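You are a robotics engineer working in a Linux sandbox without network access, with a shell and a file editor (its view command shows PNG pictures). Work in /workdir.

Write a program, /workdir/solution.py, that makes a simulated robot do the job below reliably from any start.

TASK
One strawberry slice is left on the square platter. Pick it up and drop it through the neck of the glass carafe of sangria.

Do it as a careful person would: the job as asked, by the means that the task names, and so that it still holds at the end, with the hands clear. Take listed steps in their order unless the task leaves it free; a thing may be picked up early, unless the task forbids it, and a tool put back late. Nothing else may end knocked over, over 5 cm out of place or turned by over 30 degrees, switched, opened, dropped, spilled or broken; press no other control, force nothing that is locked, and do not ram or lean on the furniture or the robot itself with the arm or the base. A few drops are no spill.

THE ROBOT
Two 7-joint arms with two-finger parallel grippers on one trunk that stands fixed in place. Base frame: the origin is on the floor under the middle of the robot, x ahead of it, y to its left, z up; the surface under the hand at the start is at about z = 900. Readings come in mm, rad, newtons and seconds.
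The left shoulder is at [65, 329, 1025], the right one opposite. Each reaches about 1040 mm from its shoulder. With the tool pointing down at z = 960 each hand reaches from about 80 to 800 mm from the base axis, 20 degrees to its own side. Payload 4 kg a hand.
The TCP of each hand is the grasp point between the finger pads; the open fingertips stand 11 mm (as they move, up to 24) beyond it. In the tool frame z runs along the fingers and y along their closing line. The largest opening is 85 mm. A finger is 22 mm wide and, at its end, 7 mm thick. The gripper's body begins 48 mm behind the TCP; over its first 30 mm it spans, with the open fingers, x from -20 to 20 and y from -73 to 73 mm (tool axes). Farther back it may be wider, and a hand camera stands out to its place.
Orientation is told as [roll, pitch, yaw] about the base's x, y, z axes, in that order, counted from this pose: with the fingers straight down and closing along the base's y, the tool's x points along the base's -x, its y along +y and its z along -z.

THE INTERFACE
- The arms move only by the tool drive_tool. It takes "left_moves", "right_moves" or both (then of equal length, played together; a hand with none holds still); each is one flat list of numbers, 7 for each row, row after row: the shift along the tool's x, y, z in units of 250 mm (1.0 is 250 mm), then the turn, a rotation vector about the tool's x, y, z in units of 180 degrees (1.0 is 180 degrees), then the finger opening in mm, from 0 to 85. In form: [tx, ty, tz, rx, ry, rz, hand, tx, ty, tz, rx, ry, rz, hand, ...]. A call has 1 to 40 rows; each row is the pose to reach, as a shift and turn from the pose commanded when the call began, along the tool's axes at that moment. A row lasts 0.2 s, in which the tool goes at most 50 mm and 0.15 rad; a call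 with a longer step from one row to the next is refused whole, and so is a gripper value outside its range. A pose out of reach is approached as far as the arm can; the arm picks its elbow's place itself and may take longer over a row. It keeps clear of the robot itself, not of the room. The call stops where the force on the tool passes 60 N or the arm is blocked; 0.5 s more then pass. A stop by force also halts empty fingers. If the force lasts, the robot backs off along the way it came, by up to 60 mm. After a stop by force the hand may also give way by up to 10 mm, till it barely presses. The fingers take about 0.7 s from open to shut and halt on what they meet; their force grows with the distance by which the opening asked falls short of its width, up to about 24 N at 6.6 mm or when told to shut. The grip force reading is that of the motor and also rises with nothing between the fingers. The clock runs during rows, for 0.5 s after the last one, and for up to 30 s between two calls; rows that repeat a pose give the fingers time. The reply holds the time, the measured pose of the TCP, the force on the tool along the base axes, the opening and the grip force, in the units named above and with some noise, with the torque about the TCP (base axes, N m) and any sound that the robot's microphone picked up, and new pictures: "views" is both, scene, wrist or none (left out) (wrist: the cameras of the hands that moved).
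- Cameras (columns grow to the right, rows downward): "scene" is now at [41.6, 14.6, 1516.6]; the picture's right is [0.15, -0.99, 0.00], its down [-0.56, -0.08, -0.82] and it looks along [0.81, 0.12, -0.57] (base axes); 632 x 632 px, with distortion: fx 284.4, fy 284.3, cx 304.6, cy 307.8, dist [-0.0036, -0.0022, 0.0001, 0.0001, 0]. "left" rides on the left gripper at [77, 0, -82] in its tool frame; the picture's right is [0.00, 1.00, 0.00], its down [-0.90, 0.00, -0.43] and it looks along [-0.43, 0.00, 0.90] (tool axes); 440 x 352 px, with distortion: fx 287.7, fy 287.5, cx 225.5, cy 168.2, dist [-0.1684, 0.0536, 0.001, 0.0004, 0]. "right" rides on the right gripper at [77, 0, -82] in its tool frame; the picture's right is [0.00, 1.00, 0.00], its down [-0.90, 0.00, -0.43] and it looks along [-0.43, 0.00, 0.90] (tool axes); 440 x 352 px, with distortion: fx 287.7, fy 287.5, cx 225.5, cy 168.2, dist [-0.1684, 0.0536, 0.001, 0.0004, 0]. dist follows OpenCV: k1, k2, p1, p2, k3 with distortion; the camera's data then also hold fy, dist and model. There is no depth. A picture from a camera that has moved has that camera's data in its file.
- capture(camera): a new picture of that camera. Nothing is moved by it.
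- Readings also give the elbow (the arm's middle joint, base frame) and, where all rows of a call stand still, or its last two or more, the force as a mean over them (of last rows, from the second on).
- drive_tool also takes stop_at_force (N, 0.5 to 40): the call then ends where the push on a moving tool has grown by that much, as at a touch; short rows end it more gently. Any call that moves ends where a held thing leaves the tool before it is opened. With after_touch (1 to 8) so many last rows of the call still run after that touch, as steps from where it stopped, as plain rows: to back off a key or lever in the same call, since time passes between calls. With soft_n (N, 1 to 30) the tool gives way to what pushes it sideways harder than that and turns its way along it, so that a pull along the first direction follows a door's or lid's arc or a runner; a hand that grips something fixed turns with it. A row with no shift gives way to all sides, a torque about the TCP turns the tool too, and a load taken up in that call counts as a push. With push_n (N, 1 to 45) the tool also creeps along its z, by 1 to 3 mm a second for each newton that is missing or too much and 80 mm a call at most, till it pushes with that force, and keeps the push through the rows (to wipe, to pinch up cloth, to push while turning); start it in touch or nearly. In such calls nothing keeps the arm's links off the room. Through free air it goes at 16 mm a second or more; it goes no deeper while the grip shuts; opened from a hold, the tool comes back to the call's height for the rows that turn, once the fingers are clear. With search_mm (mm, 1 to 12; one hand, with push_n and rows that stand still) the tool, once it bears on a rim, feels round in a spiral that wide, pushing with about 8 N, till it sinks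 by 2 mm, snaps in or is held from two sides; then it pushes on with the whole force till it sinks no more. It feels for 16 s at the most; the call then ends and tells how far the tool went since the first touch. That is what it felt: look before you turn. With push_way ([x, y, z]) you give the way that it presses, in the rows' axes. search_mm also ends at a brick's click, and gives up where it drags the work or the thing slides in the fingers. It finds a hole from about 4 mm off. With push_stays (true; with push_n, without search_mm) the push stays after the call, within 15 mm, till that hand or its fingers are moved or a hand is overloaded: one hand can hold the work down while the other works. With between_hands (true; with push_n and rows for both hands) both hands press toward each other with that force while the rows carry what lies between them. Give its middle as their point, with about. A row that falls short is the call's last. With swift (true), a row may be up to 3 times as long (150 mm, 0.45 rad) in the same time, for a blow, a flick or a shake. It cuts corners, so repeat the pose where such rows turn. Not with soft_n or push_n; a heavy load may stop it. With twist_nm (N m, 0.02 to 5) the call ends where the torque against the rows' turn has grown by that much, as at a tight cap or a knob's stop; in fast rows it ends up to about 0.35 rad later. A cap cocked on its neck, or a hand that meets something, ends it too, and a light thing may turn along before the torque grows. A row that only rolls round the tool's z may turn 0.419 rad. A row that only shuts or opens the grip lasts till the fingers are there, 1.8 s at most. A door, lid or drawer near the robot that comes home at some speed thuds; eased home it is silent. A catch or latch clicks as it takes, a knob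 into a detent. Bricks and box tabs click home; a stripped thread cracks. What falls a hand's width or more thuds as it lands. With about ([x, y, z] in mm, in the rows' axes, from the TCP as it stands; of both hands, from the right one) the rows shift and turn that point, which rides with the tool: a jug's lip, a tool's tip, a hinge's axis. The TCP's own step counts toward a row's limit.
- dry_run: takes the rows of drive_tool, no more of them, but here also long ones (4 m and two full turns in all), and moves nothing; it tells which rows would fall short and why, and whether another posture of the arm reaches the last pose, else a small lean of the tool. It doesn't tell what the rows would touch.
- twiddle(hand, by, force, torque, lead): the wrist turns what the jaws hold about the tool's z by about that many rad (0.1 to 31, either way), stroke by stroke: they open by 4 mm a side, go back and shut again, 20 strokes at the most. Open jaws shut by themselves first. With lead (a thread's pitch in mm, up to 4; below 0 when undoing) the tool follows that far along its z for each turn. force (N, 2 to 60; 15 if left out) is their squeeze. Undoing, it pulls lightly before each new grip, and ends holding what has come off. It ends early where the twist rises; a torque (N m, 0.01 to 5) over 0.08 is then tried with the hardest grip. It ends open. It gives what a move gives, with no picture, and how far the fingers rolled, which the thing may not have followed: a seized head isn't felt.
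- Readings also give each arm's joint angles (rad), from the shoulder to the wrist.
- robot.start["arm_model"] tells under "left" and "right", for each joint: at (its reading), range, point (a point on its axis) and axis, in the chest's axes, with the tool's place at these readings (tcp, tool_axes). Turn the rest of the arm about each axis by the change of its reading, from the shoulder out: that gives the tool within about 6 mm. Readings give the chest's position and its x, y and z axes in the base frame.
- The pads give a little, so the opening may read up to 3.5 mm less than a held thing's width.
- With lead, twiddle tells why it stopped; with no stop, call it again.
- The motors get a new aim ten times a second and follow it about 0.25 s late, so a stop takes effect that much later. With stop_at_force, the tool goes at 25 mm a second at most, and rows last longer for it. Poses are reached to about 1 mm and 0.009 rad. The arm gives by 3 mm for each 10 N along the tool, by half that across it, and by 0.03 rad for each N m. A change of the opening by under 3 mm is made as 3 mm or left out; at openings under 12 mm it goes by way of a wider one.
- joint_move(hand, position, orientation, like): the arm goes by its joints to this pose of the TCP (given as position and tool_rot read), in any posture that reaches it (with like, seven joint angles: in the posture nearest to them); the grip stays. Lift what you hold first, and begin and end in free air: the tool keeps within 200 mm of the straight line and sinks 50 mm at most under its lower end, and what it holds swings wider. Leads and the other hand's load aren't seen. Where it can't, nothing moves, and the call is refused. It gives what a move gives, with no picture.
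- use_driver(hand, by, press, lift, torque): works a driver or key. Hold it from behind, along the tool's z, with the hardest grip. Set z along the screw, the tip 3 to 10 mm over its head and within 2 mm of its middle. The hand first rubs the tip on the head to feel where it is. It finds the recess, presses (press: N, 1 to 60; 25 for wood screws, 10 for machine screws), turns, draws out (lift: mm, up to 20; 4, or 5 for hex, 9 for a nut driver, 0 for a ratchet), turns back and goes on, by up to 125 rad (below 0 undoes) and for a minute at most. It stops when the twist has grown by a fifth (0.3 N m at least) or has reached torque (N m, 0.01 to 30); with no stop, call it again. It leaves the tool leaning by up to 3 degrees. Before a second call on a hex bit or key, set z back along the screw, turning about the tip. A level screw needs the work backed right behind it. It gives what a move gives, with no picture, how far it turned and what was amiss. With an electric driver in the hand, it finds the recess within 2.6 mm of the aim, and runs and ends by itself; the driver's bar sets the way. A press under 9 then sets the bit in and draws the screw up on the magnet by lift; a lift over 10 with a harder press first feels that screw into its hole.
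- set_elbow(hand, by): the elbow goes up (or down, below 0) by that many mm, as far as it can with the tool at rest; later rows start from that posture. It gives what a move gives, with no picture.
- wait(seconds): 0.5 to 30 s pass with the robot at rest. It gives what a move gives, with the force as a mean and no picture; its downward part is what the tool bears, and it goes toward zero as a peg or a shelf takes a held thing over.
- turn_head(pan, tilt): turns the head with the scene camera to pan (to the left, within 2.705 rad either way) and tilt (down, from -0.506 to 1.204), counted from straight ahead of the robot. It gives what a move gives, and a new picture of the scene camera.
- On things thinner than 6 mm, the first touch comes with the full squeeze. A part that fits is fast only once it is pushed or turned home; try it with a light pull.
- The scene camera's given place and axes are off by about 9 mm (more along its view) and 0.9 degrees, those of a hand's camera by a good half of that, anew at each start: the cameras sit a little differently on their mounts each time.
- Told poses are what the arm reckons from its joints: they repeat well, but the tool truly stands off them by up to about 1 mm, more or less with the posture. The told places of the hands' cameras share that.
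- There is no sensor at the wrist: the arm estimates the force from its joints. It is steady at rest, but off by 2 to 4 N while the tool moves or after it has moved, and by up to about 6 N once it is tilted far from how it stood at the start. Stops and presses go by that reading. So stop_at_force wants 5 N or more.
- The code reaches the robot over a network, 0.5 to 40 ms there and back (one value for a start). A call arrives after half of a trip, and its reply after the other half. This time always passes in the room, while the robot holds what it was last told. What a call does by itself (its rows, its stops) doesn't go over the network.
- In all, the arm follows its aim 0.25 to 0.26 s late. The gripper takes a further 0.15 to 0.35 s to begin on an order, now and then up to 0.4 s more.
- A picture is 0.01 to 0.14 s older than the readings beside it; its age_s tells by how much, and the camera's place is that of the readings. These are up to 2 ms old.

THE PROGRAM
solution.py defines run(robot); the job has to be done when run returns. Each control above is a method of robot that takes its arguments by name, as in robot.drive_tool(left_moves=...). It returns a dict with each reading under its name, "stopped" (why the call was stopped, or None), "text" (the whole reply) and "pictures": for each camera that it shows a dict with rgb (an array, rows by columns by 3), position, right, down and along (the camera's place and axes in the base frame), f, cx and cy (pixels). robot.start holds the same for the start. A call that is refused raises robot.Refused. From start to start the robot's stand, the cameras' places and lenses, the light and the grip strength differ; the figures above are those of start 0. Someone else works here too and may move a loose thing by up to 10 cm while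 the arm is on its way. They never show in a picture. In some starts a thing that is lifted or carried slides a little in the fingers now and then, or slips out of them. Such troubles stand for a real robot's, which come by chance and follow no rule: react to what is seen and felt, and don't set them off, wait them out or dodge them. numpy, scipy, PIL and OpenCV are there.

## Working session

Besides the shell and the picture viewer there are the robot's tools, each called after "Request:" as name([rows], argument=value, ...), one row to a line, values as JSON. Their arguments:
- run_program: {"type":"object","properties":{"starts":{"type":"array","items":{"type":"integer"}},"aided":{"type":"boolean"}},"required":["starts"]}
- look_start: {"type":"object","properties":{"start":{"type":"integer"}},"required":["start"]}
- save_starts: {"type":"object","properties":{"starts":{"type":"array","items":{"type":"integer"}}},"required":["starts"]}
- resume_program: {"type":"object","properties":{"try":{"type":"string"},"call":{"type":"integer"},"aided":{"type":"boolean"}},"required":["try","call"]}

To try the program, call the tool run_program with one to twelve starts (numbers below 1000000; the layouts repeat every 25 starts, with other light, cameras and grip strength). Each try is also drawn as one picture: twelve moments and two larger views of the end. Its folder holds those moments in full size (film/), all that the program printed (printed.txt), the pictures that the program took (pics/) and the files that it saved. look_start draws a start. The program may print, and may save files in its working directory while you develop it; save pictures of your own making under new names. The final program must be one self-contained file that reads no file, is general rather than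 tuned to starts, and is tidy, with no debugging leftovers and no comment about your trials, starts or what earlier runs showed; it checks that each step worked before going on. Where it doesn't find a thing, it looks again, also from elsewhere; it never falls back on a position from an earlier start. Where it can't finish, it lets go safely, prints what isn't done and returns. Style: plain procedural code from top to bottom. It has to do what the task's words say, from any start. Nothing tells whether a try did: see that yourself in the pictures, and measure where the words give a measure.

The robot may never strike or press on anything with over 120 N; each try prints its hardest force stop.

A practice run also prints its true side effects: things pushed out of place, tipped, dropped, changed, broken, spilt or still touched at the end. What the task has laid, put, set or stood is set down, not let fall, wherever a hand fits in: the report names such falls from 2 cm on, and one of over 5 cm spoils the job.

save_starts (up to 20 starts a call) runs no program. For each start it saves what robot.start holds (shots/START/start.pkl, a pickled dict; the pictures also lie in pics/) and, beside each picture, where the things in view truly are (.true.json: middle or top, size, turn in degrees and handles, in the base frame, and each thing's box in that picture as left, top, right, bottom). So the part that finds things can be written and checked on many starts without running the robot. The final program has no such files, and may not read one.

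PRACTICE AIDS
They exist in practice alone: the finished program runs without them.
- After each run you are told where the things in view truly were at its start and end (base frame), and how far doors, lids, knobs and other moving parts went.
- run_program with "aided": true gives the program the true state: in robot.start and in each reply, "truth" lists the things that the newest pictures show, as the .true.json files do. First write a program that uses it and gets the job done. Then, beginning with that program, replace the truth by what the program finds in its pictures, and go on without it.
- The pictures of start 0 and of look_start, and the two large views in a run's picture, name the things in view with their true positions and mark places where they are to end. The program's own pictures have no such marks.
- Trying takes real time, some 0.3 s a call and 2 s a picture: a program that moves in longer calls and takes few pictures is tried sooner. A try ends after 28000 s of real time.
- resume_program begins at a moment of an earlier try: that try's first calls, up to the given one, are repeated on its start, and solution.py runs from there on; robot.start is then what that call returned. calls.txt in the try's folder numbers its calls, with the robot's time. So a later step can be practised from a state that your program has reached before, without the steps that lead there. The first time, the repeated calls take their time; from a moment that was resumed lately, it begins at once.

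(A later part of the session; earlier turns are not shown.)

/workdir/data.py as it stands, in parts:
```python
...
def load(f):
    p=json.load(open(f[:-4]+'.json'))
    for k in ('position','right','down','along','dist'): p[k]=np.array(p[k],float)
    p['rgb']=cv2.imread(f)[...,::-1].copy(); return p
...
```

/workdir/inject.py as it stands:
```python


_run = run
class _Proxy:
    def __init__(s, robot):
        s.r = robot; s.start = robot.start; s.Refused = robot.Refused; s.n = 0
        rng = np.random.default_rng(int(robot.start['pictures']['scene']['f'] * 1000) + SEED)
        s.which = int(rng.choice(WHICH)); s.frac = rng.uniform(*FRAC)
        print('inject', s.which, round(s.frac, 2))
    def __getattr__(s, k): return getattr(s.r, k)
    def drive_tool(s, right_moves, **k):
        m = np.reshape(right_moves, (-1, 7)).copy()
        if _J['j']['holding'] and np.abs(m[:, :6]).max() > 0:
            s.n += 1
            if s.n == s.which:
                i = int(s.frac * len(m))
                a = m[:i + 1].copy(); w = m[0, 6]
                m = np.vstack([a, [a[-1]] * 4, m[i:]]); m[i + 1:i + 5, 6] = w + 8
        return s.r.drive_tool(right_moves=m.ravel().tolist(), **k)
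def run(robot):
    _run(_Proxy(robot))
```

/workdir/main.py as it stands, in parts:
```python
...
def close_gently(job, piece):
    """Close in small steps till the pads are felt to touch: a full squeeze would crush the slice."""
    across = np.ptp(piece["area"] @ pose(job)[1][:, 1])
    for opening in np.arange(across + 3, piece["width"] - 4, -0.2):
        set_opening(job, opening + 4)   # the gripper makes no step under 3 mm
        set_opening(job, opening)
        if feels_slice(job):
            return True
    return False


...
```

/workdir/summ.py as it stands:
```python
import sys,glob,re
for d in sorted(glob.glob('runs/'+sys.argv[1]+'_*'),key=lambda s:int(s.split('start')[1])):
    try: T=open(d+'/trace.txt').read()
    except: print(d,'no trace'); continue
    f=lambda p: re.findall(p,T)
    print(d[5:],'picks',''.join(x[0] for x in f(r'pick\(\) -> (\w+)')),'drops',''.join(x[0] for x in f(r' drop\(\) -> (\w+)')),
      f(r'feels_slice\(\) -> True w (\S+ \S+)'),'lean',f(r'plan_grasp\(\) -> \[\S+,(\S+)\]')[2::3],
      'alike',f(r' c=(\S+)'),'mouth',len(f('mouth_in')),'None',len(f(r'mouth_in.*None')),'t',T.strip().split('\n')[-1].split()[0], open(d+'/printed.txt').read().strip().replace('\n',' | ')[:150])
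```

```bash
cd /workdir && ls -d runs/00[4-9]_* runs/010_*; for d in runs/006_*; do echo $d; head -c 1500 $d/printed.txt; done | cut -c1-200 | head -90
```

```text
runs/005_start2
runs/006_start0
runs/006_start1
runs/006_start3
runs/006_start4
runs/006_start5
runs/006_start6
runs/006_start7
runs/006_start8
runs/007_start4
runs/008_start4
runs/009_start1
runs/010_start0
runs/006_start0
    head [('strawberry slice', [420.0, 48.0, 911.0], -90.0, 0), ('sangria carafe', [660.0, 50.0, 1009.0], -90.0, 0), ('square platter', [420.0, 50.0, 914.0], -90.0, 0)]
go [ 420.   48. 1100.] -> [ 419.9   47.9 1099.6] rot err 0.005 w 42.4 g 0.0 F [-1.5, -0.5, 0.7] None [-1.845, -0.799, -1.7, 0.967, -0.845, 1.894, 1.316] [131.2, -31.9, 1313.0] t 15.2
    hover1100 [('strawberry slice', [420.0, 48.0, 911.0], -90.0, 0), ('sangria carafe', [660.0, 50.0, 1009.0], -90.0, 0), ('square platter', [420.0, 50.0, 914.0], -90.0, 0)]
go [ 420.   48. 1000.] -> [419.7  48.2 999.3] rot err 0.005 w 42.4 g 0.1 F [-1.3, -0.5, 1.4] None [-1.763, -0.892, -1.717, 1.246, -0.88, 1.665, 1.422] [111.0, -1.9, 1284.0] t 16.7
    hover1000 [('strawberry slice', [420.0, 48.0, 911.0], -90.0, 0), ('sangria carafe', [660.0, 50.0, 1009.0], -90.0, 0), ('square platter', [420.0, 50.0, 914.0], -90.0, 0)]
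go [420.  48. 950.] -> [420.1  47.9 950.7] rot err 0.007 w 42.4 g 0.1 F [-2.1, -0.1, -0.2] None [-1.749, -0.939, -1.745, 1.351, -0.925, 1.562, 1.473] [108.0, 10.1, 1267.8] t 17.6
    hover950 [('strawberry slice', [420.0, 48.0, 911.0], -90.0, 0), ('sangria carafe', [660.0, 50.0, 1009.0], -90.0, 0), ('square platter', [420.0, 50.0, 914.0], -90.0, 0)]
go [420.  48. 945.] -> [420.1  47.9 945.1] rot err 0.006 w 42.4 g 0.1 F [0.1, -0.7, 0.5] None [-1.747, -0.951, -1.747, 1.353, -0.925, 1.559, 1.463] [108.1, 12.6, 1264.1] t 18.4
go [420.  48. 922.] -> [420.5  48.3 929.4] rot err 0.006 w 42.4 g 0.0 F [0.4, -0.6, 1.3] struns/006_start1
    head [('strawberry slice', [420.0, -52.0, 911.0], -90.0, 0), ('sangria carafe', [660.0, -50.0, 1009.0], -90.0, 0), ('square platter', [420.0, -50.0, 914.0], -90.0, 0)]
go [ 420.  -52. 1100.] -> [ 420.6  -51.4 1100.3] rot err 0.005 w 42.4 g 0.0 F [-0.9, 0.7, -0.7] None [1.398, 0.579, 1.379, 1.295, -0.572, 1.696, 1.431] [110.8, -99.0, 1373.0] t 6.4
    hover1100 [('strawberry slice', [420.0, -52.0, 911.0], -90.0, 0), ('sangria carafe', [660.0, -50.0, 1009.0], -90.0, 0), ('square platter', [420.0, -50.0, 914.0], -90.0, 0)]
go [ 420.  -52. 1000.] -> [419.8 -52.2 999.2] rot err 0.004 w 42.4 g 0.1 F [-0.3, 0.4, 0.1] None [1.424, 0.661, 1.34, 1.557, -0.646, 1.44, 1.522] [109.1, -70.9, 1353.1] t 7.8
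    hover1000 [('strawberry slice', [420.0, -52.0, 911.0], -90.0, 0), ('sangria carafe', [660.0, -50.0, 1009.0], -90.0, 0), ('square platter', [420.0, -50.0, 914.0], -90.0, 0)]
go [420. -52. 950.] -> [419.7 -51.7 950. ] rot err 0.006 w 42.4 g 0.1 F [-0.4, 0.9, 0.1] None [1.407, 0.716, 1.299, 1.653, -0.712, 1.332, 1.581] [115.9, -55.0, 1339.0] t 8.7
    hover950 [('strawberry slice', [420.0, -52.0, 911.0], -90.0, 0), ('sangria carafe', [660.0, -50.0, 1009.0], -90.0, 0), ('square platter', [420.0, -50.0, 914.0], -90.0, 0)]
go [420. -52. 945.] -> [420.8 -51.7 945.7] rot err 0.008 w 42.4 g 0.0 F [-0.5, 1.0, 0.1] None [1.403, 0.723, 1.29, 1.653, -0.712, 1.325, 1.587] [117.0, -53.0, 1336.0] t 9.4
go [420. -52. 922.] -> [419.2 -52.1 929.5] rot err 0.004 w 42.4 g 0.1 F [0.2, 1.5, 0.5] stoppedruns/006_start3
    head [('strawberry slice', [420.0, 48.0, 911.0], -90.0, 0), ('sangria carafe', [660.0, 50.0, 1009.0], -90.0, 0), ('square platter', [420.0, 50.0, 914.0], -90.0, 0)]
go [ 420.   48. 1100.] -> [ 419.2   48.2 1100.2] rot err 0.008 w 42.2 g 0.0 F [-0.6, 0.1, 0.0] None [1.356, 0.737, 1.354, 1.026, -0.756, 1.834, 1.257] [132.2, -52.1, 1332.0] t 6.8
    hover1100 [('strawberry slice', [420.0, 48.0, 911.0], -90.0, 0), ('sangria carafe', [660.0, 50.0, 1009.0], -90.0, 0), ('square platter', [420.0, 50.0, 914.0], -90.0, 0)]
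go [ 420.   48. 1000.] -> [420.2  47.4 999.3] rot err 0.007 w 42.2 g 0.0 F [-0.8, -1.9, 0.9] None [1.426, 0.813, 1.325, 1.302, -0.782, 1.587, 1.36] [115.1, -25.1, 1310.0] t 8.2
    hover1000 [('strawberry slice', [420.0, 48.0, 911.0], -90.0, 0), ('sangria carafe', [660.0, 50.0, 1009.0], -90.0, 0), ('square platter', [420.0, 50.0, 914.0], -90.0, 0)]
go [420.  48. 950.] -> [420.   47.9 950.8] rot err 0.008 w 42.2 g 0.0 F [-1.3, 0.4, -0.9] None [1.438, 0.871, 1.307, 1.395, -0.829, 1.491, 1.395] [112.9, -7.9, 1291.1] t 9.1
    hover950 [('strawberry slice', [420.0, 48.0, 911.0], -90.0, 0), ('sangria carafe', [660.0, 50.0, 1009.0], -90.0, 0), ('square platter', [420.0, 50.0, 914.0], -90.0, 0)]
go [420.  48. 945.] -> [419.7  48.  945.1] rot err 0.008 w 42.2 g 0.0 F [-1.9, -0.4, -0.1] None [1.447, 0.871, 1.306, 1.421, -0.836, 1.461, 1.405] [110.0, -8.0, 1290.8] t 9.8
go [420.  48. 922.] -> [420.5  48.  929.5] rot err 0.005 w 42.2 g 0.1 F [-1.4, -1.3, 1.6] stopped in rowruns/006_start4
    head [('strawberry slice', [420.0, -52.0, 911.0], -90.0, 0), ('sangria carafe', [660.0, -50.0, 1009.0], -90.0, 0), ('square platter', [420.0, -50.0, 914.0], -90.0, 0)]
go [ 420.  -52. 1100.] -> [ 420.8  -51.7 1099.5] rot err 0.005 w 42.0 g 0.0 F [-0.4, -0.4, -0.3] None [1.393, 0.583, 1.381, 1.295, -0.579, 1.7, 1.436] [112.0, -98.9, 1373.0] t 6.4
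    hover1100 [('strawberry slice', [420.0, -52.0, 911.0], -90.0, 0), ('sangria carafe', [660.0, -50.0, 1009.0], -90.0, 0), ('square platter', [420.0, -50.0, 914.0], -90.0, 0)]
go [ 420.  -52. 1000.] -> [419.9 -52.6 999.9] rot err 0.004 w 42.0 g 0.1 F [0.4, -1.1, 0.1] None [1.424, 0.658, 1.342, 1.559, -0.646, 1.44, 1.525] [108.9, -71.9, 1353.9] t 7.9
    hover1000 [('strawberry slice', [420.0, -52.0, 911.0], -90.0, 0), ('sangria carafe', [660.0, -50.0, 1009.0], -90.0, 0), ('square platter', [420.0, -50.0, 914.0], -90.0, 0)]
go [420. -52. 950.] -> [419.9 -51.5 950.2] rot err 0.004 w 42.0 g 0.0 F [1.6, -0.6, -0.2] None [1.408, 0.714, 1.299, 1.655, -0.709, 1.328, 1.576] [115.1, -54.9, 1338.9] t 8.9
    hover950 [('strawberry slice', [420.0, -52.0, 911.0], -90.0, 0), ('sangria carafe', [660.0, -50.0, 1009.0], -90.0, 0), ('square platter', [420.0, -50.0, 914.0], -90.0, 0)]
go [420. -52. 945.] -> [420.2 -51.7 945. ] rot err 0.007 w 42.0 g 0.1 F [1.9, -0.2, 0.1] None [1.405, 0.717, 1.288, 1.663, -0.714, 1.314, 1.588] [116.1, -53.9, 1338.0] t 9.7
go [420. -52. 922.] -> [420.5 -51.9 930. ] rot err 0.006 w 42.0 g 0.0 F [-0.4, -1.2, 0.7] storuns/006_start5
    head [('strawberry slice', [420.0, -2.0, 911.0], -90.0, 0), ('sangria carafe', [660.0, 0.0, 1009.0], -90.0, 0), ('square platter', [420.0, 0.0, 914.0], -90.0, 0)]
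go [ 420.   -2. 1100.] -> [ 420.2   -2.1 1100. ] rot err 0.009 w 42.5 g 0.0 F [-1.9, -0.6, -2.0] None [1.393, 0.658, 1.375, 1.183, -0.66, 1.754, 1.358] [117.0, -73.9, 1354.0] t 6.6
    hover1100 [('strawberry slice', [420.0, -2.0, 911.0], -90.0, 0), ('sangria carafe', [660.0, 0.0, 1009.0], -90.0, 0), ('square platter', [420.0, 0.0, 914.0], -90.0, 0)]
go [ 420.   -2. 1000.] -> [419.6  -1.7 999.7] rot err 0.005 w 42.5 g 0.1 F [1.2, -0.3, -0.7] None [1.433, 0.745, 1.342, 1.435, -0.721, 1.522, 1.447] [110.1, -43.9, 1330.1] t 8.0
    hover1000 [('strawberry slice', [420.0, -2.0, 911.0], -90.0, 0), ('sangria carafe', [660.0, 0.0, 1009.0], -90.0, 0), ('square platter', [420.0, 0.0, 914.0], -90.0, 0)]
go [420.  -2. 950.] -> [419.8  -2.6 950.5] rot err 0.004 w 42.5 g 0.0 F [1.3, -0.9, -2.0] None [1.433, 0.798, 1.309, 1.534, -0.771, 1.414, 1.496] [111.9, -29.2, 1313.9] t 8.9
    hover950 [('strawberry slice', [420.0, -2.0, 911.0], -90.0, 0), ('sangria carafe', [660.0, 0.0, 1009.0], -90.0, 0), ('square platter', [420.0, 0.0, 914.0], -90.0, 0)]
go [420.  -2. 945.] -> [419.7  -1.1 945.1] rot err 0.005 w 42.5 g 0.1 F [0.4, -1.4, -2.2] None [1.431, 0.803, 1.3, 1.541, -0.778, 1.401, 1.497] [113.2, -27.1, 1312.9] t 9.6
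go [420.  -2. 922.] -> [420.8  -2.3 929.9] rot err 0.007 w 42.5 g 0.1 F [-0.6, -0.9, -1.1] stopped in row 11 (rruns/006_start6
    head [('strawberry slice', [420.0, 48.0, 911.0], -90.0, 0), ('sangria carafe', [660.0, 50.0, 1009.0], -90.0, 0), ('square platter', [420.0, 50.0, 914.0], -90.0, 0)]
go [ 420.   48. 1100.] -> [ 419.3   48.4 1099.6] rot err 0.005 w 41.6 g 0.1 F [1.6, 1.0, -2.1] None [1.354, 0.735, 1.344, 1.025, -0.745, 1.831, 1.257] [132.2, -51.9, 1333.0] t 6.8
    hover1100 [('strawberry slice', [420.0, 48.0, 911.0], -90.0, 0), ('sangria carafe', [660.0, 50.0, 1009.0], -90.0, 0), ('square platter', [420.0, 50.0, 914.0], -90.0, 0)]
go [ 420.   48. 1000.] -> [420.   47.5 999.8] rot err 0.006 w 41.6 g 0.1 F [-0.1, 0.4, -0.8] None [1.422, 0.806, 1.316, 1.302, -0.777, 1.581, 1.353] [115.1, -27.0, 1310.9] t 8.1
    hover1000 [('strawberry slice', [420.0, 48.0, 911.0], -90.0, 0), ('sangria carafe', [660.0, 50.0, 1009.0], -90.0, 0), ('square platter', [420.0, 50.0, 914.0], -90.0, 0)]
go [420.  48. 950.] -> [420.8  47.8 950.4] rot err 0.009 w 41.6 g 0.0 F [0.3, 0.1, -1.1] None [1.442, 0.862, 1.299, 1.405, -0.82, 1.471, 1.389] [112.0, -11.0, 1293.9] t 9.1
    hover950 [('strawberry slice', [420.0, 48.0, 911.0], -90.0, 0), ('sangria carafe', [660.0, 50.0, 1009.0], -90.0, 0), ('square platter', [420.0, 50.0, 914.0], -90.0, 0)]
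go [420.  48. 945.] -> [419.9  48.2 944.6] rot err 0.006 w 41.6 g 0.0 F [-1.1, -0.2, -1.0] None [1.435, 0.869, 1.288, 1.408, -0.826, 1.468, 1.393] [114.1, -9.1, 1292.0] t 9.8
go [420.  48. 922.] -> [420.2  48.4 930.9] rot err 0.005 w 42.0 g 0.1 F [-0.7, -0.1, -0.8] stopped in roruns/006_start7
    head [('strawberry slice', [420.0, -52.0, 911.0], -90.0, 0), ('sangria carafe', [660.0, -50.0, 1009.0], -90.0, 0), ('square platter', [420.0, -50.0, 914.0], -90.0, 0)]
go [ 420.  -52. 1100.] -> [ 420.   -52.5 1099.8] rot err 0.007 w 41.7 g 0.0 F [1.0, -0.3, 1.7] None [1.396, 0.583, 1.381, 1.295, -0.571, 1.7, 1.442] [111.0, -99.2, 1373.1] t 7.7
    hover1100 [('strawberry slice', [420.0, -52.0, 911.0], -90.0, 0), ('sangria carafe', [660.0, -50.0, 1009.0], -90.0, 0), ('square platter', [420.0, -50.0, 914.0], -90.0, 0)]
go [ 420.  -52. 1000.] -> [419.7 -51.5 999.3] rot err 0.006 w 41.7 g 0.1 F [0.5, -0.9, 1.4] None [1.424, 0.656, 1.337, 1.559, -0.646, 1.435, 1.52] [107.9, -72.0, 1354.1] t 9.0
    hover1000 [('strawberry slice', [420.0, -52.0, 911.0], -90.0, 0), ('sangria carafe', [660.0, -50.0, 1009.0], -90.0, 0), ('square platter', [420.0, -50.0, 914.0], -90.0, 0)]
go [420. -52. 950.] -> [420.2 -51.9 950.6] rot err 0.002 w 41.7 g 0.1 F [0.0, 0.6, 1.2] None [1.407, 0.714, 1.295, 1.649, -0.707, 1.332, 1.576] [115.9, -55.1, 1338.9] t 9.9
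    hover950 [('strawberry slice', [420.0, -52.0, 911.0], -90.0, 0), ('sangria carafe', [660.0, -50.0, 1009.0], -90.0, 0), ('square platter', [420.0, -50.0, 914.0], -90.0, 0)]
go [420. -52. 945.] -> [420.3 -52.1 944.9] rot err 0.002 w 42.0 g 0.0 F [-0.1, 1.0, 1.3] None [1.403, 0.719, 1.288, 1.66, -0.712, 1.318, 1.58] [116.9, -53.9, 1336.9] t 10.6
go [420. -52. 922.] -> [419.8 -51.2 929.6] rot err 0.002 w 42.0 g 0.0 F [0.0, 0.8, 3.0] stopped inruns/006_start8
    head [('strawberry slice', [420.0, -2.0, 911.0], -90.0, 0), ('sangria carafe', [660.0, 0.0, 1009.0], -90.0, 0), ('square platter', [420.0, 0.0, 914.0], -90.0, 0)]
go [ 420.   -2. 1100.] -> [ 419.5   -1.4 1100.4] rot err 0.003 w 42.1 g 0.1 F [-1.7, 1.9, 1.8] None [1.381, 0.658, 1.356, 1.169, -0.653, 1.765, 1.347] [120.0, -75.2, 1354.0] t 6.6
    hover1100 [('strawberry slice', [420.0, -2.0, 911.0], -90.0, 0), ('sangria carafe', [660.0, 0.0, 1009.0], -90.0, 0), ('square platter', [420.0, 0.0, 914.0], -90.0, 0)]
go [ 420.   -2. 1000.] -> [420.4  -1.5 999.9] rot err 0.002 w 42.1 g 0.0 F [-2.0, 3.7, 0.6] None [1.431, 0.744, 1.342, 1.435, -0.723, 1.52, 1.449] [110.1, -45.0, 1330.2] t 7.9
    hover1000 [('strawberry slice', [420.0, -2.0, 911.0], -90.0, 0), ('sangria carafe', [660.0, 0.0, 1009.0], -90.0, 0), ('square platter', [420.0, 0.0, 914.0], -90.0, 0)]
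go [420.  -2. 950.] -> [420.5  -2.2 950.4] rot err 0.005 w 42.1 g 0.0 F [-1.9, 2.6, 1.6] None [1.436, 0.794, 1.311, 1.539, -0.773, 1.403, 1.497] [111.0, -29.8, 1314.8] t 8.8
    hover950 [('strawberry slice', [420.0, -2.0, 911.0], -90.0, 0), ('sangria carafe', [660.0, 0.0, 1009.0], -90.0, 0), ('square platter', [420.0, 0.0, 914.0], -90.0, 0)]
go [420.  -2. 945.] -> [419.5  -2.  945.1] rot err 0.003 w 42.1 g 0.1 F [-0.3, 2.3, 1.2] None [1.429, 0.799, 1.3, 1.545, -0.778, 1.4, 1.503] [113.1, -29.2, 1314.0] t 9.5
go [420.  -2. 922.] -> [419.7  -1.8 929.6] rot err 0.003 w 42.1 g 0.1 F [-2.5, 2.5, 2.9] stopped in row 11 (right hand
```

```bash
cd /workdir && for d in runs/006_start0 runs/006_start3 runs/006_start6; do echo $d; grep -v -E "^go|hover|head" $d/printed.txt | cut -c1-90 | head -14; done
```

```text
runs/006_start0
    low [('strawberry slice', [420.0, 48.0, 911.0], -90.0, 0), ('sangria carafe', [660.0, 
25 25.3 0.1 [0.3, -0.5, 0.4] [420.4, 48.2, 931.9]
22 22.4 0.2 [0.5, -0.4, 0.3] [420.4, 48.3, 931.9]
19 19.6 0.0 [0.1, -0.1, 0.8] [420.4, 48.2, 932.3]
    lift [('strawberry slice', [420.0, 48.0, 911.0], -90.0, 0), ('sangria carafe', [660.0,
    up [('strawberry slice', [420.0, 48.0, 911.0], -90.0, 0), ('sangria carafe', [660.0, 5
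    carafe1190 [('strawberry slice', [420.0, 48.0, 911.0], -90.0, 0), ('sangria carafe', [
    carafe1175 [('strawberry slice', [420.0, 48.0, 911.0], -90.0, 0), ('sangria carafe', [
    carafe1165 [('strawberry slice', [420.0, 48.0, 911.0], -90.0, 0), ('sangria carafe', [
    carafe1133 [('strawberry slice', [420.0, 48.0, 911.0], -90.0, 0), ('sangria carafe', [
    open [('strawberry slice', [420.0, 48.0, 911.0], -90.0, 0), ('sangria carafe', [660.0,
    end [('strawberry slice', [420.0, 48.0, 911.0], -90.0, 0), ('sangria carafe', [660.0, 
runs/006_start3
    low [('strawberry slice', [420.0, 48.0, 911.0], -90.0, 0), ('sangria carafe', [660.0, 
25 25.3 0.1 [-0.4, -0.4, -0.5] [420.6, 48.2, 931.6]
22 22.7 0.8 [-0.4, -0.5, -0.5] [420.6, 48.2, 931.7]
19 20.5 2.7 [-0.4, -0.5, -0.1] [420.5, 48.2, 931.8]
    lift [('strawberry slice', [420.0, 48.0, 951.0], -90.0, 0), ('sangria carafe', [660.0,
    up [('strawberry slice', [490.0, 54.0, 1173.0], -148.0, 36), ('sangria carafe', [660.0
    carafe1190 [('strawberry slice', [604.0, 11.0, 1173.0], -149.0, 37), ('sangria carafe'
    carafe1175 [('strawberry slice', [632.0, 32.0, 1158.0], -149.0, 37), ('sangria carafe'
    carafe1165 [('strawberry slice', [660.0, 51.0, 1148.0], -148.0, 36), ('sangria carafe'
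    carafe1133 [('strawberry slice', [660.0, 50.0, 1115.0], -148.0, 37), ('sangria carafe'
    open [('strawberry slice', [687.0, 87.0, 1024.0], 119.0, 1), ('sangria carafe', [660.0
    end [('strawberry slice', [687.0, 87.0, 1024.0], 119.0, 1), ('sangria carafe', [660.0,
runs/006_start6
    low [('strawberry slice', [420.0, 48.0, 911.0], -90.0, 0), ('sangria carafe', [660.0, 
25 24.8 0.1 [-0.5, 0.0, -1.3] [420.1, 48.2, 933.0]
22 22.0 1.0 [-0.5, -0.1, -1.3] [420.1, 48.2, 933.1]
19 19.6 3.9 [-0.6, 0.0, -1.0] [420.1, 48.2, 933.2]
    lift [('strawberry slice', [420.0, 48.0, 951.0], -90.0, 0), ('sangria carafe', [660.0,
    up [('strawberry slice', [490.0, 56.0, 1173.0], -147.0, 37), ('sangria carafe', [660.0
    carafe1190 [('strawberry slice', [603.0, 14.0, 1171.0], -147.0, 36), ('sangria carafe'
    carafe1175 [('strawberry slice', [633.0, 32.0, 1156.0], -148.0, 37), ('sangria carafe'
    carafe1165 [('strawberry slice', [660.0, 50.0, 1147.0], -148.0, 37), ('sangria carafe'
    carafe1133 [('strawberry slice', [660.0, 51.0, 1115.0], -148.0, 37), ('sangria carafe'
    open [('strawberry slice', [689.0, 87.0, 1024.0], 121.0, 6), ('sangria carafe', [660.0
    end [('strawberry slice', [689.0, 87.0, 1024.0], 121.0, 6), ('sangria carafe', [660.0,
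```

```bash
cd /workdir && sed -i 's/np.arange(across + 3, piece\["width"\] - 4, -0.2)/np.arange(across + 3, piece["width"] - 4, -0.3)/' main.py && cat > inject2.py <<'EOF'


_run2 = run
def run(robot):
    mode, dx, dy = MODES[round(float(robot.start['pictures']['scene']['f']), 3)]
    print('mode', mode, dx, dy)
    d = np.array([dx, dy, 0.0]); G = globals(); n = {}
    def first(k):
        n[k] = n.get(k, 0) + 1
        return n[k] == 1
    def patch(name, g):
        f = G[name]; G[name] = lambda *a, **k: g(f, *a, **k)
    if mode == 'A':
        def g(f, job):
            p = f(job)
            if first('s'): p['top'] = p['top'] + d; p['area'] = p['area'] + d; job['slice'] = job['slice'] + d
            return p
        patch('search', g)
    if mode == 'B':
        def g(f, job, piece, **k):
            p = f(job, piece, **k)
            if first('s'): p['top'] = p['top'] + d; p['area'] = p['area'] + d; job['slice'] = job['slice'] + d
            return p
        patch('look_closely', g)
    if mode == 'C':
        def g(f, job):
            if first('s'): job['carafe'] = job['carafe'] + d
            return f(job)
        patch('measure_carafe', g)
    if mode == 'D':
        def g(f, job):
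            if first('s'): job['carafe'] = job['carafe'] + d
            return f(job)
        patch('lower_into_mouth', g)
    if mode == 'E':
        patch('survey', lambda f, job, view: f(job, view) if 'tcp' in view else False)
    if mode == 'F':
        patch('mouth_in', lambda f, *a: None)
    _run2(robot)
EOF
cat > mk2.py <<'EOF'
import pickle,sys
M={}
for a in sys.argv[1:]:
    s,m,dx,dy=a.split(',')
    f=round(float(pickle.load(open(f'shots/{s}/start.pkl','rb'))['pictures']['scene']['f']),3)
    assert f not in M
    M[f]=(m,float(dx),float(dy))
open('solution.py','w').write(''.join(open(x).read() for x in ('main.py','trailer.py','inject2.py'))+f'MODES={M!r}\n')
EOF
python3 mk2.py 33,A,-70,70 34,A,40,-30 35,B,-60,-75 36,C,70,70 37,C,-70,-70 38,D,0,95 39,D,-25,10 40,E,0,0 41,F,0,0 42,C,0,-100 && tail -1 solution.py
```

```text
MODES={339.1: ('A', -70.0, 70.0), 345.7: ('A', 40.0, -30.0), 334.8: ('B', -60.0, -75.0), 277.5: ('C', 70.0, 70.0), 323.0: ('C', -70.0, -70.0), 307.2: ('D', 0.0, 95.0), 259.5: ('D', -25.0, 10.0), 338.5: ('E', 0.0, 0.0), 309.1: ('F', 0.0, 0.0), 285.8: ('C', 0.0, -100.0)}
```

Request:
run_program(starts=[33,34,35,36,37,38,39,40,41,42], aided=true)

```text
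start 33: the program ran to its end; ended at 152 s after 123 calls; force stops 0; side effects: none; picture: runs/020_start33/film.png
truly, at the start (base frame, mm): strawberry slice middle [420.0, -2.0, 911.0], turned -90.0 degrees; sangria carafe middle [660.0, 0.0, 1009.0], turned -90.0 degrees; red wine bottle middle [604.0, 320.0, 1049.0], turned -102.0 degrees; brandy cap middle [725.0, -274.0, 1126.0], turned -137.0 degrees; brandy bottle middle [725.0, -274.0, 1017.0], turned -137.0 degrees; wooden spoon middle [552.0, 600.0, 908.0], turned 92.0 degrees; square platter middle [420.0, 0.0, 914.0], turned -90.0 degrees
truly, at the end (base frame, mm): strawberry slice middle [696.0, 18.0, 1026.0], turned -163.0 degrees; sangria carafe middle [660.0, 0.0, 1009.0], turned -90.0 degrees; strawberry slice middle [665.0, -7.0, 1036.0], turned 118.0 degrees; orange slice middle [659.0, 10.0, 1029.0], turned -52.0 degrees; red wine bottle middle [604.0, 320.0, 1049.0], turned -102.0 degrees; brandy cap middle [725.0, -274.0, 1126.0], turned -137.0 degrees; square platter middle [420.0, 0.0, 914.0], turned -90.0 degrees; brandy bottle middle [725.0, -274.0, 1017.0], turned -137.0 degrees; wooden spoon middle [552.0, 600.0, 908.0], turned 92.0 degrees
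truly, parts that move: serving drawer slides from 0 (shut) to 400 (open) mm: 0 at the start, 0 to 0 on the way, 0 at the end
mode A -70.0 70.0
Done: the slice is in the carafe.

start 34: the program ran to its end; ended at 133 s after 115 calls; force stops 0; side effects: none; picture: runs/020_start34/film.png
truly, at the start (base frame, mm): strawberry slice middle [420.0, 48.0, 911.0], turned -90.0 degrees; sangria carafe middle [660.0, 50.0, 1009.0], turned -90.0 degrees; red wine bottle middle [604.0, 370.0, 1049.0], turned -102.0 degrees; square platter middle [420.0, 50.0, 914.0], turned -90.0 degrees; brandy cap middle [725.0, -224.0, 1126.0], turned -137.0 degrees; brandy bottle middle [725.0, -224.0, 1017.0], turned -137.0 degrees; wooden spoon middle [552.0, 650.0, 908.0], turned 92.0 degrees; serving drawer middle [476.0, 115.0, 761.0], slid to 0.0 (shut 0.0, open 400.0)
truly, at the end (base frame, mm): strawberry slice middle [664.0, 52.0, 1050.0], turned -145.0 degrees; sangria carafe middle [660.0, 50.0, 1009.0], turned -90.0 degrees; strawberry slice middle [655.0, 51.0, 1043.0], turned 29.0 degrees; strawberry slice middle [664.0, 43.0, 1036.0], turned 117.0 degrees; orange slice middle [658.0, 60.0, 1028.0], turned -52.0 degrees; red wine bottle middle [604.0, 370.0, 1049.0], turned -102.0 degrees; brandy cap middle [725.0, -224.0, 1126.0], turned -137.0 degrees; square platter middle [420.0, 50.0, 914.0], turned -90.0 degrees; brandy bottle middle [725.0, -224.0, 1017.0], turned -137.0 degrees; wooden spoon middle [552.0, 650.0, 908.0], turned 92.0 degrees; serving drawer middle [476.0, 115.0, 761.0], slid to 0.0 (shut 0.0, open 400.0)
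truly, parts that move: serving drawer slides from 0 (shut) to 400 (open) mm: 0 at the start, 0 to 0 on the way, 0 at the end
mode A 40.0 -30.0
Done: the slice is in the carafe.

start 35: the program ran to its end; ended at 136 s after 116 calls; force stops 0; side effects: none; picture: runs/020_start35/film.png
truly, at the start (base frame, mm): strawberry slice middle [420.0, -52.0, 911.0], turned -90.0 degrees; sangria carafe middle [660.0, -50.0, 1009.0], turned -90.0 degrees; red wine bottle middle [604.0, 270.0, 1049.0], turned -102.0 degrees; brandy cap middle [725.0, -324.0, 1126.0], turned -137.0 degrees; square platter middle [420.0, -50.0, 914.0], turned -90.0 degrees; wooden spoon middle [552.0, 550.0, 908.0], turned 92.0 degrees; brandy bottle middle [725.0, -324.0, 1017.0], turned -137.0 degrees; apple wedge middle [700.0, 510.0, 911.0], turned 0.0 degrees; orange slice middle [664.0, 567.0, 909.0], turned 75.0 degrees; garnish dish middle [700.0, 550.0, 916.0], turned -90.0 degrees
truly, at the end (base frame, mm): strawberry slice middle [695.0, -30.0, 1026.0], turned -145.0 degrees; sangria carafe middle [660.0, -50.0, 1009.0], turned -90.0 degrees; strawberry slice middle [665.0, -56.0, 1036.0], turned 118.0 degrees; orange slice middle [659.0, -40.0, 1029.0], turned -52.0 degrees; red wine bottle middle [604.0, 270.0, 1049.0], turned -102.0 degrees; brandy cap middle [725.0, -324.0, 1126.0], turned -137.0 degrees; square platter middle [420.0, -50.0, 914.0], turned -90.0 degrees; brandy bottle middle [725.0, -324.0, 1017.0], turned -137.0 degrees; wooden spoon middle [552.0, 550.0, 908.0], turned 92.0 degrees; apple wedge middle [700.0, 510.0, 911.0], turned 0.0 degrees; orange slice middle [664.0, 567.0, 909.0], turned 75.0 degrees; garnish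 dish middle [700.0, 550.0, 916.0], turned -90.0 degrees; serving drawer middle [476.0, 15.0, 761.0], slid to 0.0 (shut 0.0, open 400.0)
truly, parts that move: serving drawer slides from 0 (shut) to 400 (open) mm: 0 at the start, 0 to 0 on the way, 0 at the end
mode B -60.0 -75.0
Done: the slice is in the carafe.

start 36: the program ran to its end; ended at 138 s after 118 calls; force stops 0; side effects: none; picture: runs/020_start36/film.png
truly, at the start (base frame, mm): strawberry slice middle [420.0, -2.0, 911.0], turned -90.0 degrees; sangria carafe middle [660.0, 0.0, 1009.0], turned -90.0 degrees; red wine bottle middle [604.0, 320.0, 1049.0], turned -102.0 degrees; brandy cap middle [725.0, -274.0, 1126.0], turned -137.0 degrees; brandy bottle middle [725.0, -274.0, 1017.0], turned -137.0 degrees; wooden spoon middle [552.0, 600.0, 908.0], turned 92.0 degrees; square platter middle [420.0, 0.0, 914.0], turned -90.0 degrees
truly, at the end (base frame, mm): strawberry slice middle [696.0, 14.0, 1026.0], turned -143.0 degrees; sangria carafe middle [660.0, 0.0, 1009.0], turned -90.0 degrees; strawberry slice middle [665.0, -6.0, 1036.0], turned 118.0 degrees; orange slice middle [659.0, 10.0, 1028.0], turned -52.0 degrees; red wine bottle middle [604.0, 320.0, 1049.0], turned -102.0 degrees; brandy cap middle [725.0, -274.0, 1126.0], turned -137.0 degrees; square platter middle [420.0, 0.0, 914.0], turned -90.0 degrees; brandy bottle middle [725.0, -274.0, 1017.0], turned -137.0 degrees; wooden spoon middle [552.0, 600.0, 908.0], turned 92.0 degrees
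truly, parts that move: serving drawer slides from 0 (shut) to 400 (open) mm: 0 at the start, 0 to 0 on the way, 0 at the end; corkscrew worm turns from 0 (shut) to 90 (open) degrees: -0 at the start, -0 to -0 on the way, -0 at the end; corkscrew lever turns from 0 (shut) to 130 (open) degrees: 0 at the start, 0 to 0 on the way, 0 at the end
mode C 70.0 70.0
Done: the slice is in the carafe.

start 37: the program ran to its end; ended at 122 s after 107 calls; force stops 0; side effects: none; picture: runs/020_start37/film.png
truly, at the start (base frame, mm): strawberry slice middle [420.0, 48.0, 911.0], turned -90.0 degrees; sangria carafe middle [660.0, 50.0, 1009.0], turned -90.0 degrees; red wine bottle middle [604.0, 370.0, 1049.0], turned -102.0 degrees; square platter middle [420.0, 50.0, 914.0], turned -90.0 degrees; brandy cap middle [725.0, -224.0, 1126.0], turned -137.0 degrees; brandy bottle middle [725.0, -224.0, 1017.0], turned -137.0 degrees; wooden spoon middle [552.0, 650.0, 908.0], turned 92.0 degrees; serving drawer middle [476.0, 115.0, 761.0], slid to 0.0 (shut 0.0, open 400.0)
truly, at the end (base frame, mm): strawberry slice middle [667.0, 55.0, 1050.0], turned -156.0 degrees; sangria carafe middle [660.0, 50.0, 1009.0], turned -90.0 degrees; strawberry slice middle [656.0, 52.0, 1043.0], turned 30.0 degrees; strawberry slice middle [665.0, 43.0, 1036.0], turned 118.0 degrees; orange slice middle [658.0, 60.0, 1029.0], turned -52.0 degrees; strawberry slice middle [662.0, 85.0, 1021.0], turned -87.0 degrees; red wine bottle middle [604.0, 370.0, 1049.0], turned -102.0 degrees; brandy cap middle [725.0, -224.0, 1126.0], turned -137.0 degrees; square platter middle [420.0, 50.0, 914.0], turned -90.0 degrees; brandy bottle middle [725.0, -224.0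, 1017.0], turned -137.0 degrees; wooden spoon middle [552.0, 650.0, 908.0], turned 92.0 degrees; serving drawer middle [476.0, 115.0, 761.0], slid to 0.0 (shut 0.0, open 400.0)
truly, parts that move: serving drawer slides from 0 (shut) to 400 (open) mm: 0 at the start, 0 to 0 on the way, 0 at the end
mode C -70.0 -70.0
Done: the slice is in the carafe.

start 38: the program ran to its end; ended at 131 s after 112 calls; force stops 0; side effects: none; picture: runs/020_start38/film.png
truly, at the start (base frame, mm): strawberry slice middle [420.0, -52.0, 911.0], turned -90.0 degrees; sangria carafe middle [660.0, -50.0, 1009.0], turned -90.0 degrees; red wine bottle middle [604.0, 270.0, 1049.0], turned -102.0 degrees; brandy cap middle [725.0, -324.0, 1126.0], turned -137.0 degrees; square platter middle [420.0, -50.0, 914.0], turned -90.0 degrees; wooden spoon middle [552.0, 550.0, 908.0], turned 92.0 degrees; brandy bottle middle [725.0, -324.0, 1017.0], turned -137.0 degrees; apple wedge middle [700.0, 510.0, 911.0], turned 0.0 degrees; orange slice middle [664.0, 567.0, 909.0], turned 75.0 degrees; garnish dish middle [700.0, 550.0, 916.0], turned -90.0 degrees
truly, at the end (base frame, mm): strawberry slice middle [664.0, -47.0, 1050.0], turned -158.0 degrees; sangria carafe middle [660.0, -50.0, 1009.0], turned -90.0 degrees; strawberry slice middle [656.0, -48.0, 1043.0], turned 29.0 degrees; strawberry slice middle [665.0, -57.0, 1036.0], turned 117.0 degrees; orange slice middle [659.0, -40.0, 1029.0], turned -52.0 degrees; strawberry slice middle [662.0, -15.0, 1021.0], turned -87.0 degrees; red wine bottle middle [604.0, 270.0, 1049.0], turned -102.0 degrees; brandy cap middle [725.0, -324.0, 1126.0], turned -137.0 degrees; square platter middle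 [420.0, -50.0, 914.0], turned -90.0 degrees; brandy bottle middle [725.0, -324.0, 1017.0], turned -137.0 degrees; wooden spoon middle [552.0, 550.0, 908.0], turned 92.0 degrees; apple wedge middle [700.0, 510.0, 911.0], turned 0.0 degrees; orange slice middle [664.0, 567.0, 909.0], turned 75.0 degrees; garnish dish middle [700.0, 550.0, 916.0], turned -90.0 degrees; serving drawer middle [476.0, 15.0, 761.0], slid to 0.0 (shut 0.0, open 400.0)
truly, parts that move: serving drawer slides from 0 (shut) to 400 (open) mm: 0 at the start, 0 to 0 on the way, 0 at the end; corkscrew worm turns from 0 (shut) to 90 (open) degrees: -0 at the start, -0 to -0 on the way, -0 at the end
mode D 0.0 95.0
Done: the slice is in the carafe.

start 39: the program ran to its end; ended at 136 s after 122 calls; force stops 0; side effects: none; picture: runs/020_start39/film.png
truly, at the start (base frame, mm): strawberry slice middle [420.0, -2.0, 911.0], turned -90.0 degrees; sangria carafe middle [660.0, 0.0, 1009.0], turned -90.0 degrees; red wine bottle middle [604.0, 320.0, 1049.0], turned -102.0 degrees; brandy cap middle [725.0, -274.0, 1126.0], turned -137.0 degrees; brandy bottle middle [725.0, -274.0, 1017.0], turned -137.0 degrees; wooden spoon middle [552.0, 600.0, 908.0], turned 92.0 degrees; square platter middle [420.0, 0.0, 914.0], turned -90.0 degrees
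truly, at the end (base frame, mm): strawberry slice middle [667.0, 6.0, 1050.0], turned -144.0 degrees; sangria carafe middle [660.0, 0.0, 1009.0], turned -90.0 degrees; strawberry slice middle [657.0, 1.0, 1043.0], turned 29.0 degrees; strawberry slice middle [665.0, -7.0, 1036.0], turned 118.0 degrees; orange slice middle [658.0, 10.0, 1029.0], turned -52.0 degrees; red wine bottle middle [604.0, 320.0, 1049.0], turned -102.0 degrees; brandy cap middle [725.0, -274.0, 1126.0], turned -137.0 degrees; square platter middle [420.0, 0.0, 914.0], turned -90.0 degrees; brandy bottle middle [725.0, -274.0, 1017.0], turned -137.0 degrees; wooden spoon middle [552.0, 600.0, 908.0], turned 92.0 degrees
truly, parts that move: serving drawer slides from 0 (shut) to 400 (open) mm: 0 at the start, 0 to 0 on the way, 0 at the end
mode D -25.0 10.0
Done: the slice is in the carafe.

start 40: the program ran to its end; ended at 141 s after 122 calls; force stops 0; side effects: none; picture: runs/020_start40/film.png
truly, at the start (base frame, mm): strawberry slice middle [420.0, 48.0, 911.0], turned -90.0 degrees; sangria carafe middle [660.0, 50.0, 1009.0], turned -90.0 degrees; red wine bottle middle [604.0, 370.0, 1049.0], turned -102.0 degrees; square platter middle [420.0, 50.0, 914.0], turned -90.0 degrees; brandy cap middle [725.0, -224.0, 1126.0], turned -137.0 degrees; brandy bottle middle [725.0, -224.0, 1017.0], turned -137.0 degrees; wooden spoon middle [552.0, 650.0, 908.0], turned 92.0 degrees; serving drawer middle [476.0, 115.0, 761.0], slid to 0.0 (shut 0.0, open 400.0)
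truly, at the end (base frame, mm): strawberry slice middle [688.0, 79.0, 1024.0], turned -169.0 degrees; sangria carafe middle [660.0, 50.0, 1009.0], turned -90.0 degrees; strawberry slice middle [665.0, 43.0, 1036.0], turned 118.0 degrees; orange slice middle [658.0, 60.0, 1029.0], turned -52.0 degrees; red wine bottle middle [604.0, 370.0, 1049.0], turned -102.0 degrees; brandy cap middle [725.0, -224.0, 1126.0], turned -137.0 degrees; square platter middle [420.0, 50.0, 914.0], turned -90.0 degrees; brandy bottle middle [725.0, -224.0, 1017.0], turned -137.0 degrees; wooden spoon middle [552.0, 650.0, 908.0], turned 92.0 degrees; serving drawer middle [476.0, 115.0, 761.0], slid to 0.0 (shut 0.0, open 400.0)
truly, parts that move: serving drawer slides from 0 (shut) to 400 (open) mm: 0 at the start, 0 to 0 on the way, 0 at the end
mode E 0.0 0.0
Done: the slice is in the carafe.

start 41: the program ran to its end; ended at 148 s after 127 calls; force stops 0; side effects: none; picture: runs/020_start41/film.png
truly, at the start (base frame, mm): strawberry slice middle [420.0, -52.0, 911.0], turned -90.0 degrees; sangria carafe middle [660.0, -50.0, 1009.0], turned -90.0 degrees; red wine bottle middle [604.0, 270.0, 1049.0], turned -102.0 degrees; brandy cap middle [725.0, -324.0, 1126.0], turned -137.0 degrees; square platter middle [420.0, -50.0, 914.0], turned -90.0 degrees; wooden spoon middle [552.0, 550.0, 908.0], turned 92.0 degrees; brandy bottle middle [725.0, -324.0, 1017.0], turned -137.0 degrees; apple wedge middle [700.0, 510.0, 911.0], turned 0.0 degrees; orange slice middle [664.0, 567.0, 909.0], turned 75.0 degrees; garnish dish middle [700.0, 550.0, 916.0], turned -90.0 degrees
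truly, at the end (base frame, mm): strawberry slice middle [419.0, -51.0, 911.0], turned -90.0 degrees; sangria carafe middle [660.0, -50.0, 1009.0], turned -90.0 degrees; square platter middle [420.0, -50.0, 914.0], turned -90.0 degrees; serving drawer middle [476.0, 15.0, 761.0], slid to 0.0 (shut 0.0, open 400.0); red wine bottle middle [604.0, 270.0, 1049.0], turned -102.0 degrees; wooden spoon middle [552.0, 550.0, 908.0], turned 92.0 degrees; brandy bottle middle [725.0, -324.0, 1017.0], turned -137.0 degrees; apple wedge middle [700.0, 510.0, 911.0], turned 0.0 degrees; brandy cap middle [725.0, -324.0, 1126.0], turned -137.0 degrees; orange slice middle [664.0, 567.0, 909.0], turned 75.0 degrees; garnish dish middle [700.0, 550.0, 916.0], turned -90.0 degrees
truly, parts that move: serving drawer slides from 0 (shut) to 400 (open) mm: 0 at the start, 0 to 0 on the way, 0 at the end
mode F 0.0 0.0
Not done: the slice was not seen to go into the carafe, as the carafe's mouth is not to be seen.

start 42: the program ran to its end; ended at 127 s after 112 calls; force stops 0; side effects: none; picture: runs/020_start42/film.png
truly, at the start (base frame, mm): strawberry slice middle [420.0, -2.0, 911.0], turned -90.0 degrees; sangria carafe middle [660.0, 0.0, 1009.0], turned -90.0 degrees; red wine bottle middle [604.0, 320.0, 1049.0], turned -102.0 degrees; brandy cap middle [725.0, -274.0, 1126.0], turned -137.0 degrees; brandy bottle middle [725.0, -274.0, 1017.0], turned -137.0 degrees; wooden spoon middle [552.0, 600.0, 908.0], turned 92.0 degrees; square platter middle [420.0, 0.0, 914.0], turned -90.0 degrees
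truly, at the end (base frame, mm): strawberry slice middle [657.0, 4.0, 1050.0], turned -152.0 degrees; sangria carafe middle [660.0, 0.0, 1009.0], turned -90.0 degrees; strawberry slice middle [655.0, 2.0, 1043.0], turned 27.0 degrees; strawberry slice middle [665.0, -6.0, 1036.0], turned 118.0 degrees; orange slice middle [658.0, 10.0, 1028.0], turned -52.0 degrees; apple wedge middle [693.0, 12.0, 1012.0], turned 46.0 degrees; red wine bottle middle [604.0, 320.0, 1049.0], turned -102.0 degrees; brandy cap middle [725.0, -274.0, 1126.0], turned -137.0 degrees; square platter middle [420.0, 0.0, 914.0], turned -90.0 degrees; brandy bottle middle [725.0, -274.0, 1017.0], turned -137.0 degrees; wooden spoon middle [552.0, 600.0, 908.0], turned 92.0 degrees
truly, parts that move: serving drawer slides from 0 (shut) to 400 (open) mm: 0 at the start, 0 to 0 on the way, 0 at the end
mode C 0.0 -100.0
Done: the slice is in the carafe.
```

```bash
cd /workdir; python3 summ.py 020; for s in 36 38 39 42; do echo == $s; grep -E "mouth_in|carafe_in" runs/020_start$s/trace.txt | cut -c1-120; done; echo; grep -E "slices_in|carafe_in" runs/020_start40/trace.txt | cut -c1-200 | head -14
```

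```text
020_start33 picks FT drops T ['22.66 22.9'] lean ['0'] alike ['0.73', '-0.18'] mouth 3 None 0 t 152.4 mode A -70.0 70.0 | Done: the slice is in the carafe.
020_start34 picks T drops T ['23.05 22.8', '23.05 22.8'] lean ['0'] alike ['0.56', '-0.04'] mouth 3 None 0 t 132.6 mode A 40.0 -30.0 | Done: the slice is in the carafe.
020_start35 picks FT drops T ['22.39 22.4'] lean ['0'] alike ['0.80', '-0.04'] mouth 3 None 0 t 135.6 mode B -60.0 -75.0 | Done: the slice is in the carafe.
020_start36 picks T drops T ['22.55 22.8', '22.55 22.4'] lean ['0'] alike ['0.50', '0.07'] mouth 4 None 1 t 138.3 mode C 70.0 70.0 | Done: the slice is in the carafe.
020_start37 picks T drops T ['22.50 22.4'] lean ['0'] alike ['0.89', '-0.10'] mouth 3 None 0 t 121.8 mode C -70.0 -70.0 | Done: the slice is in the carafe.
020_start38 picks T drops T ['23.38 23.2'] lean ['0'] alike ['0.89', '0.10'] mouth 5 None 1 t 130.6 mode D 0.0 95.0 | Done: the slice is in the carafe.
020_start39 picks T drops T ['22.48 22.3'] lean ['0'] alike ['0.71', '0.01'] mouth 5 None 0 t 136.3 mode D -25.0 10.0 | Done: the slice is in the carafe.
020_start40 picks T drops T ['22.60 22.8'] lean ['0'] alike ['0.75', '-0.11'] mouth 6 None 1 t 140.8 mode E 0.0 0.0 | Done: the slice is in the carafe.
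020_start41 picks T drops  ['22.39 22.4'] lean ['0'] alike [] mouth 0 None 0 t 148.3 mode F 0.0 0.0 | Not done: the slice was not seen to go into the carafe, as the carafe's mouth is not to be seen.
020_start42 picks T drops T ['22.88 22.8', '22.88 22.8'] lean ['0'] alike ['0.57', '0.31'] mouth 4 None 1 t 127.4 mode C 0.0 -100.0 | Done: the slice is in the carafe.
== 36
   1.1 carafe_in([500.0, 0.0, 914.0] 450) -> [650.0, -5.0, 0.0] 
 108.9 carafe_in([650.0, -5.0, 0.0] 160) -> [660.0, -15.0, 0.0] 
 112.4 mouth_in([730.0, 55.0, 0.0] 110) -> None 
 112.4 carafe_in([730.0, 55.0, 0.0] 200) -> None 
 114.0 carafe_in([730.0, 55.0, 0.0] 200) -> [645.0, -10.0, 0.0] 
 116.3 mouth_in([645.0, -10.0, 0.0] 110) -> [661.0, -1.0, 0.0] 
 120.3 mouth_in([661.0, -1.0, 0.0] 30) -> [662.5, 0.5, 0.0] 
 123.2 mouth_in([662.5, 0.5, 0.0] 30) -> [662.0, 2.0, 0.0] 
== 38
   1.2 carafe_in([500.0, 0.0, 914.0] 450) -> [635.0, -60.0, 0.0] 
 110.5 carafe_in([635.0, -60.0, 0.0] 160) -> [645.0, -50.0, 0.0] 
 113.2 mouth_in([645.0, -50.0, 0.0] 110) -> [657.0, -48.0, 0.0] 
 116.0 mouth_in([657.0, 47.0, 0.0] 30) -> None 
 118.5 mouth_in([657.0, 47.0, 0.0] 110) -> [658.5, -44.5, 0.0] 
 120.8 mouth_in([658.5, -44.5, 0.0] 30) -> [659.5, -49.5, 0.0] 
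 123.8 mouth_in([659.5, -49.5, 0.0] 30) -> [658.5, -50.0, 0.0] 
== 39
   1.2 carafe_in([500.0, 0.0, 914.0] 450) -> [655.0, 10.0, 0.0] 
 117.1 carafe_in([655.0, 10.0, 0.0] 160) -> [655.0, 5.0, 0.0] 
 119.9 mouth_in([655.0, 5.0, 0.0] 110) -> [660.5, 2.5, 0.0] 
 122.0 mouth_in([635.5, 12.5, 0.0] 30) -> [661.0, 4.5, 0.0] 
 124.4 mouth_in([635.5, 12.5, 0.0] 110) -> [659.5, 3.0, 0.0] 
 126.7 mouth_in([659.5, 3.0, 0.0] 30) -> [661.0, 2.5, 0.0] 
 129.6 mouth_in([661.0, 2.5, 0.0] 30) -> [661.5, 4.0, 0.0] 
== 42
   1.2 carafe_in([500.0, 0.0, 914.0] 450) -> [660.0, 5.0, 0.0] 
 101.6 carafe_in([660.0, 5.0, 0.0] 160) -> [645.0, -5.0, 0.0] 
 104.6 mouth_in([645.0, -105.0, 0.0] 110) -> None 
 104.6 carafe_in([645.0, -105.0, 0.0] 200) -> [655.0, -5.0, 0.0] 
 107.1 mouth_in([655.0, -5.0, 0.0] 110) -> [655.0, -1.0, 0.0] 
 109.5 mouth_in([655.0, -1.0, 0.0] 30) -> [657.5, 0.5, 0.0] 
 112.3 mouth_in([657.5, 0.5, 0.0] 30) -> [659.5, 2.5, 0.0] 

  17.6 slices_in([500.0, 0.0, 914.0] 420 1.50) -> [{top=[425.7, 49.1, 914.0] width=22.99 pale=0.24 heading=1.47 on_platter=True}] 
  17.6 carafe_in([500.0, 0.0, 914.0] 450) -> None 
  20.8 slices_in([500.0, 0.0, 914.0] 420 1.50) -> [{top=[424.1, 53.4, 914.0] width=22.92 pale=0.23 heading=1.49 on_platter=True}] 
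  20.8 carafe_in([500.0, 0.0, 914.0] 450) -> [650.0, 50.0, 0.0] 
  22.9 slices_in([425.7, 49.1, 914.0] 360 1.00) -> [{top=[425.3, 50.4, 914.0] width=20.25 pale=0.17 heading=1.22 on_platter=True},{top=[779.0, 85.3, 914.0] width=15.08 pale=0.13 heading=1.45 on_platte
  28.7 slices_in([425.3, 50.4, 914.0] 55 0.50) -> [{top=[420.3, 52.7, 914.0] width=23.27 pale=0.38 heading=1.52 on_platter=True}] 
  31.8 slices_in([420.3, 52.7, 914.0] 55 0.50) -> [{top=[419.8, 53.2, 914.0] width=23.14 pale=0.39 heading=1.54 on_platter=False}] 
  37.8 slices_in([419.8, 53.2, 913.7] 55 0.50) -> [{top=[419.8, 53.6, 913.7] width=23.20 pale=0.40 heading=1.54 on_platter=False}] 
 118.5 carafe_in([650.0, 50.0, 0.0] 160) -> [650.0, 50.0, 0.0] 
 140.8 slices_in([419.8, 53.6, 914.0] 360 1.00) -> [{top=[660.7, 32.6, 914.0] width=14.85 pale=0.09 heading=2.54 on_platter=False}] 
```

```bash
cd /workdir && (cat main.py trailer.py inject.py; echo "SEED=2; WHICH=[3,3,3,4,4,4,4]; FRAC=(0.1,0.95)") > solution.py
```

```text
(no output)
```

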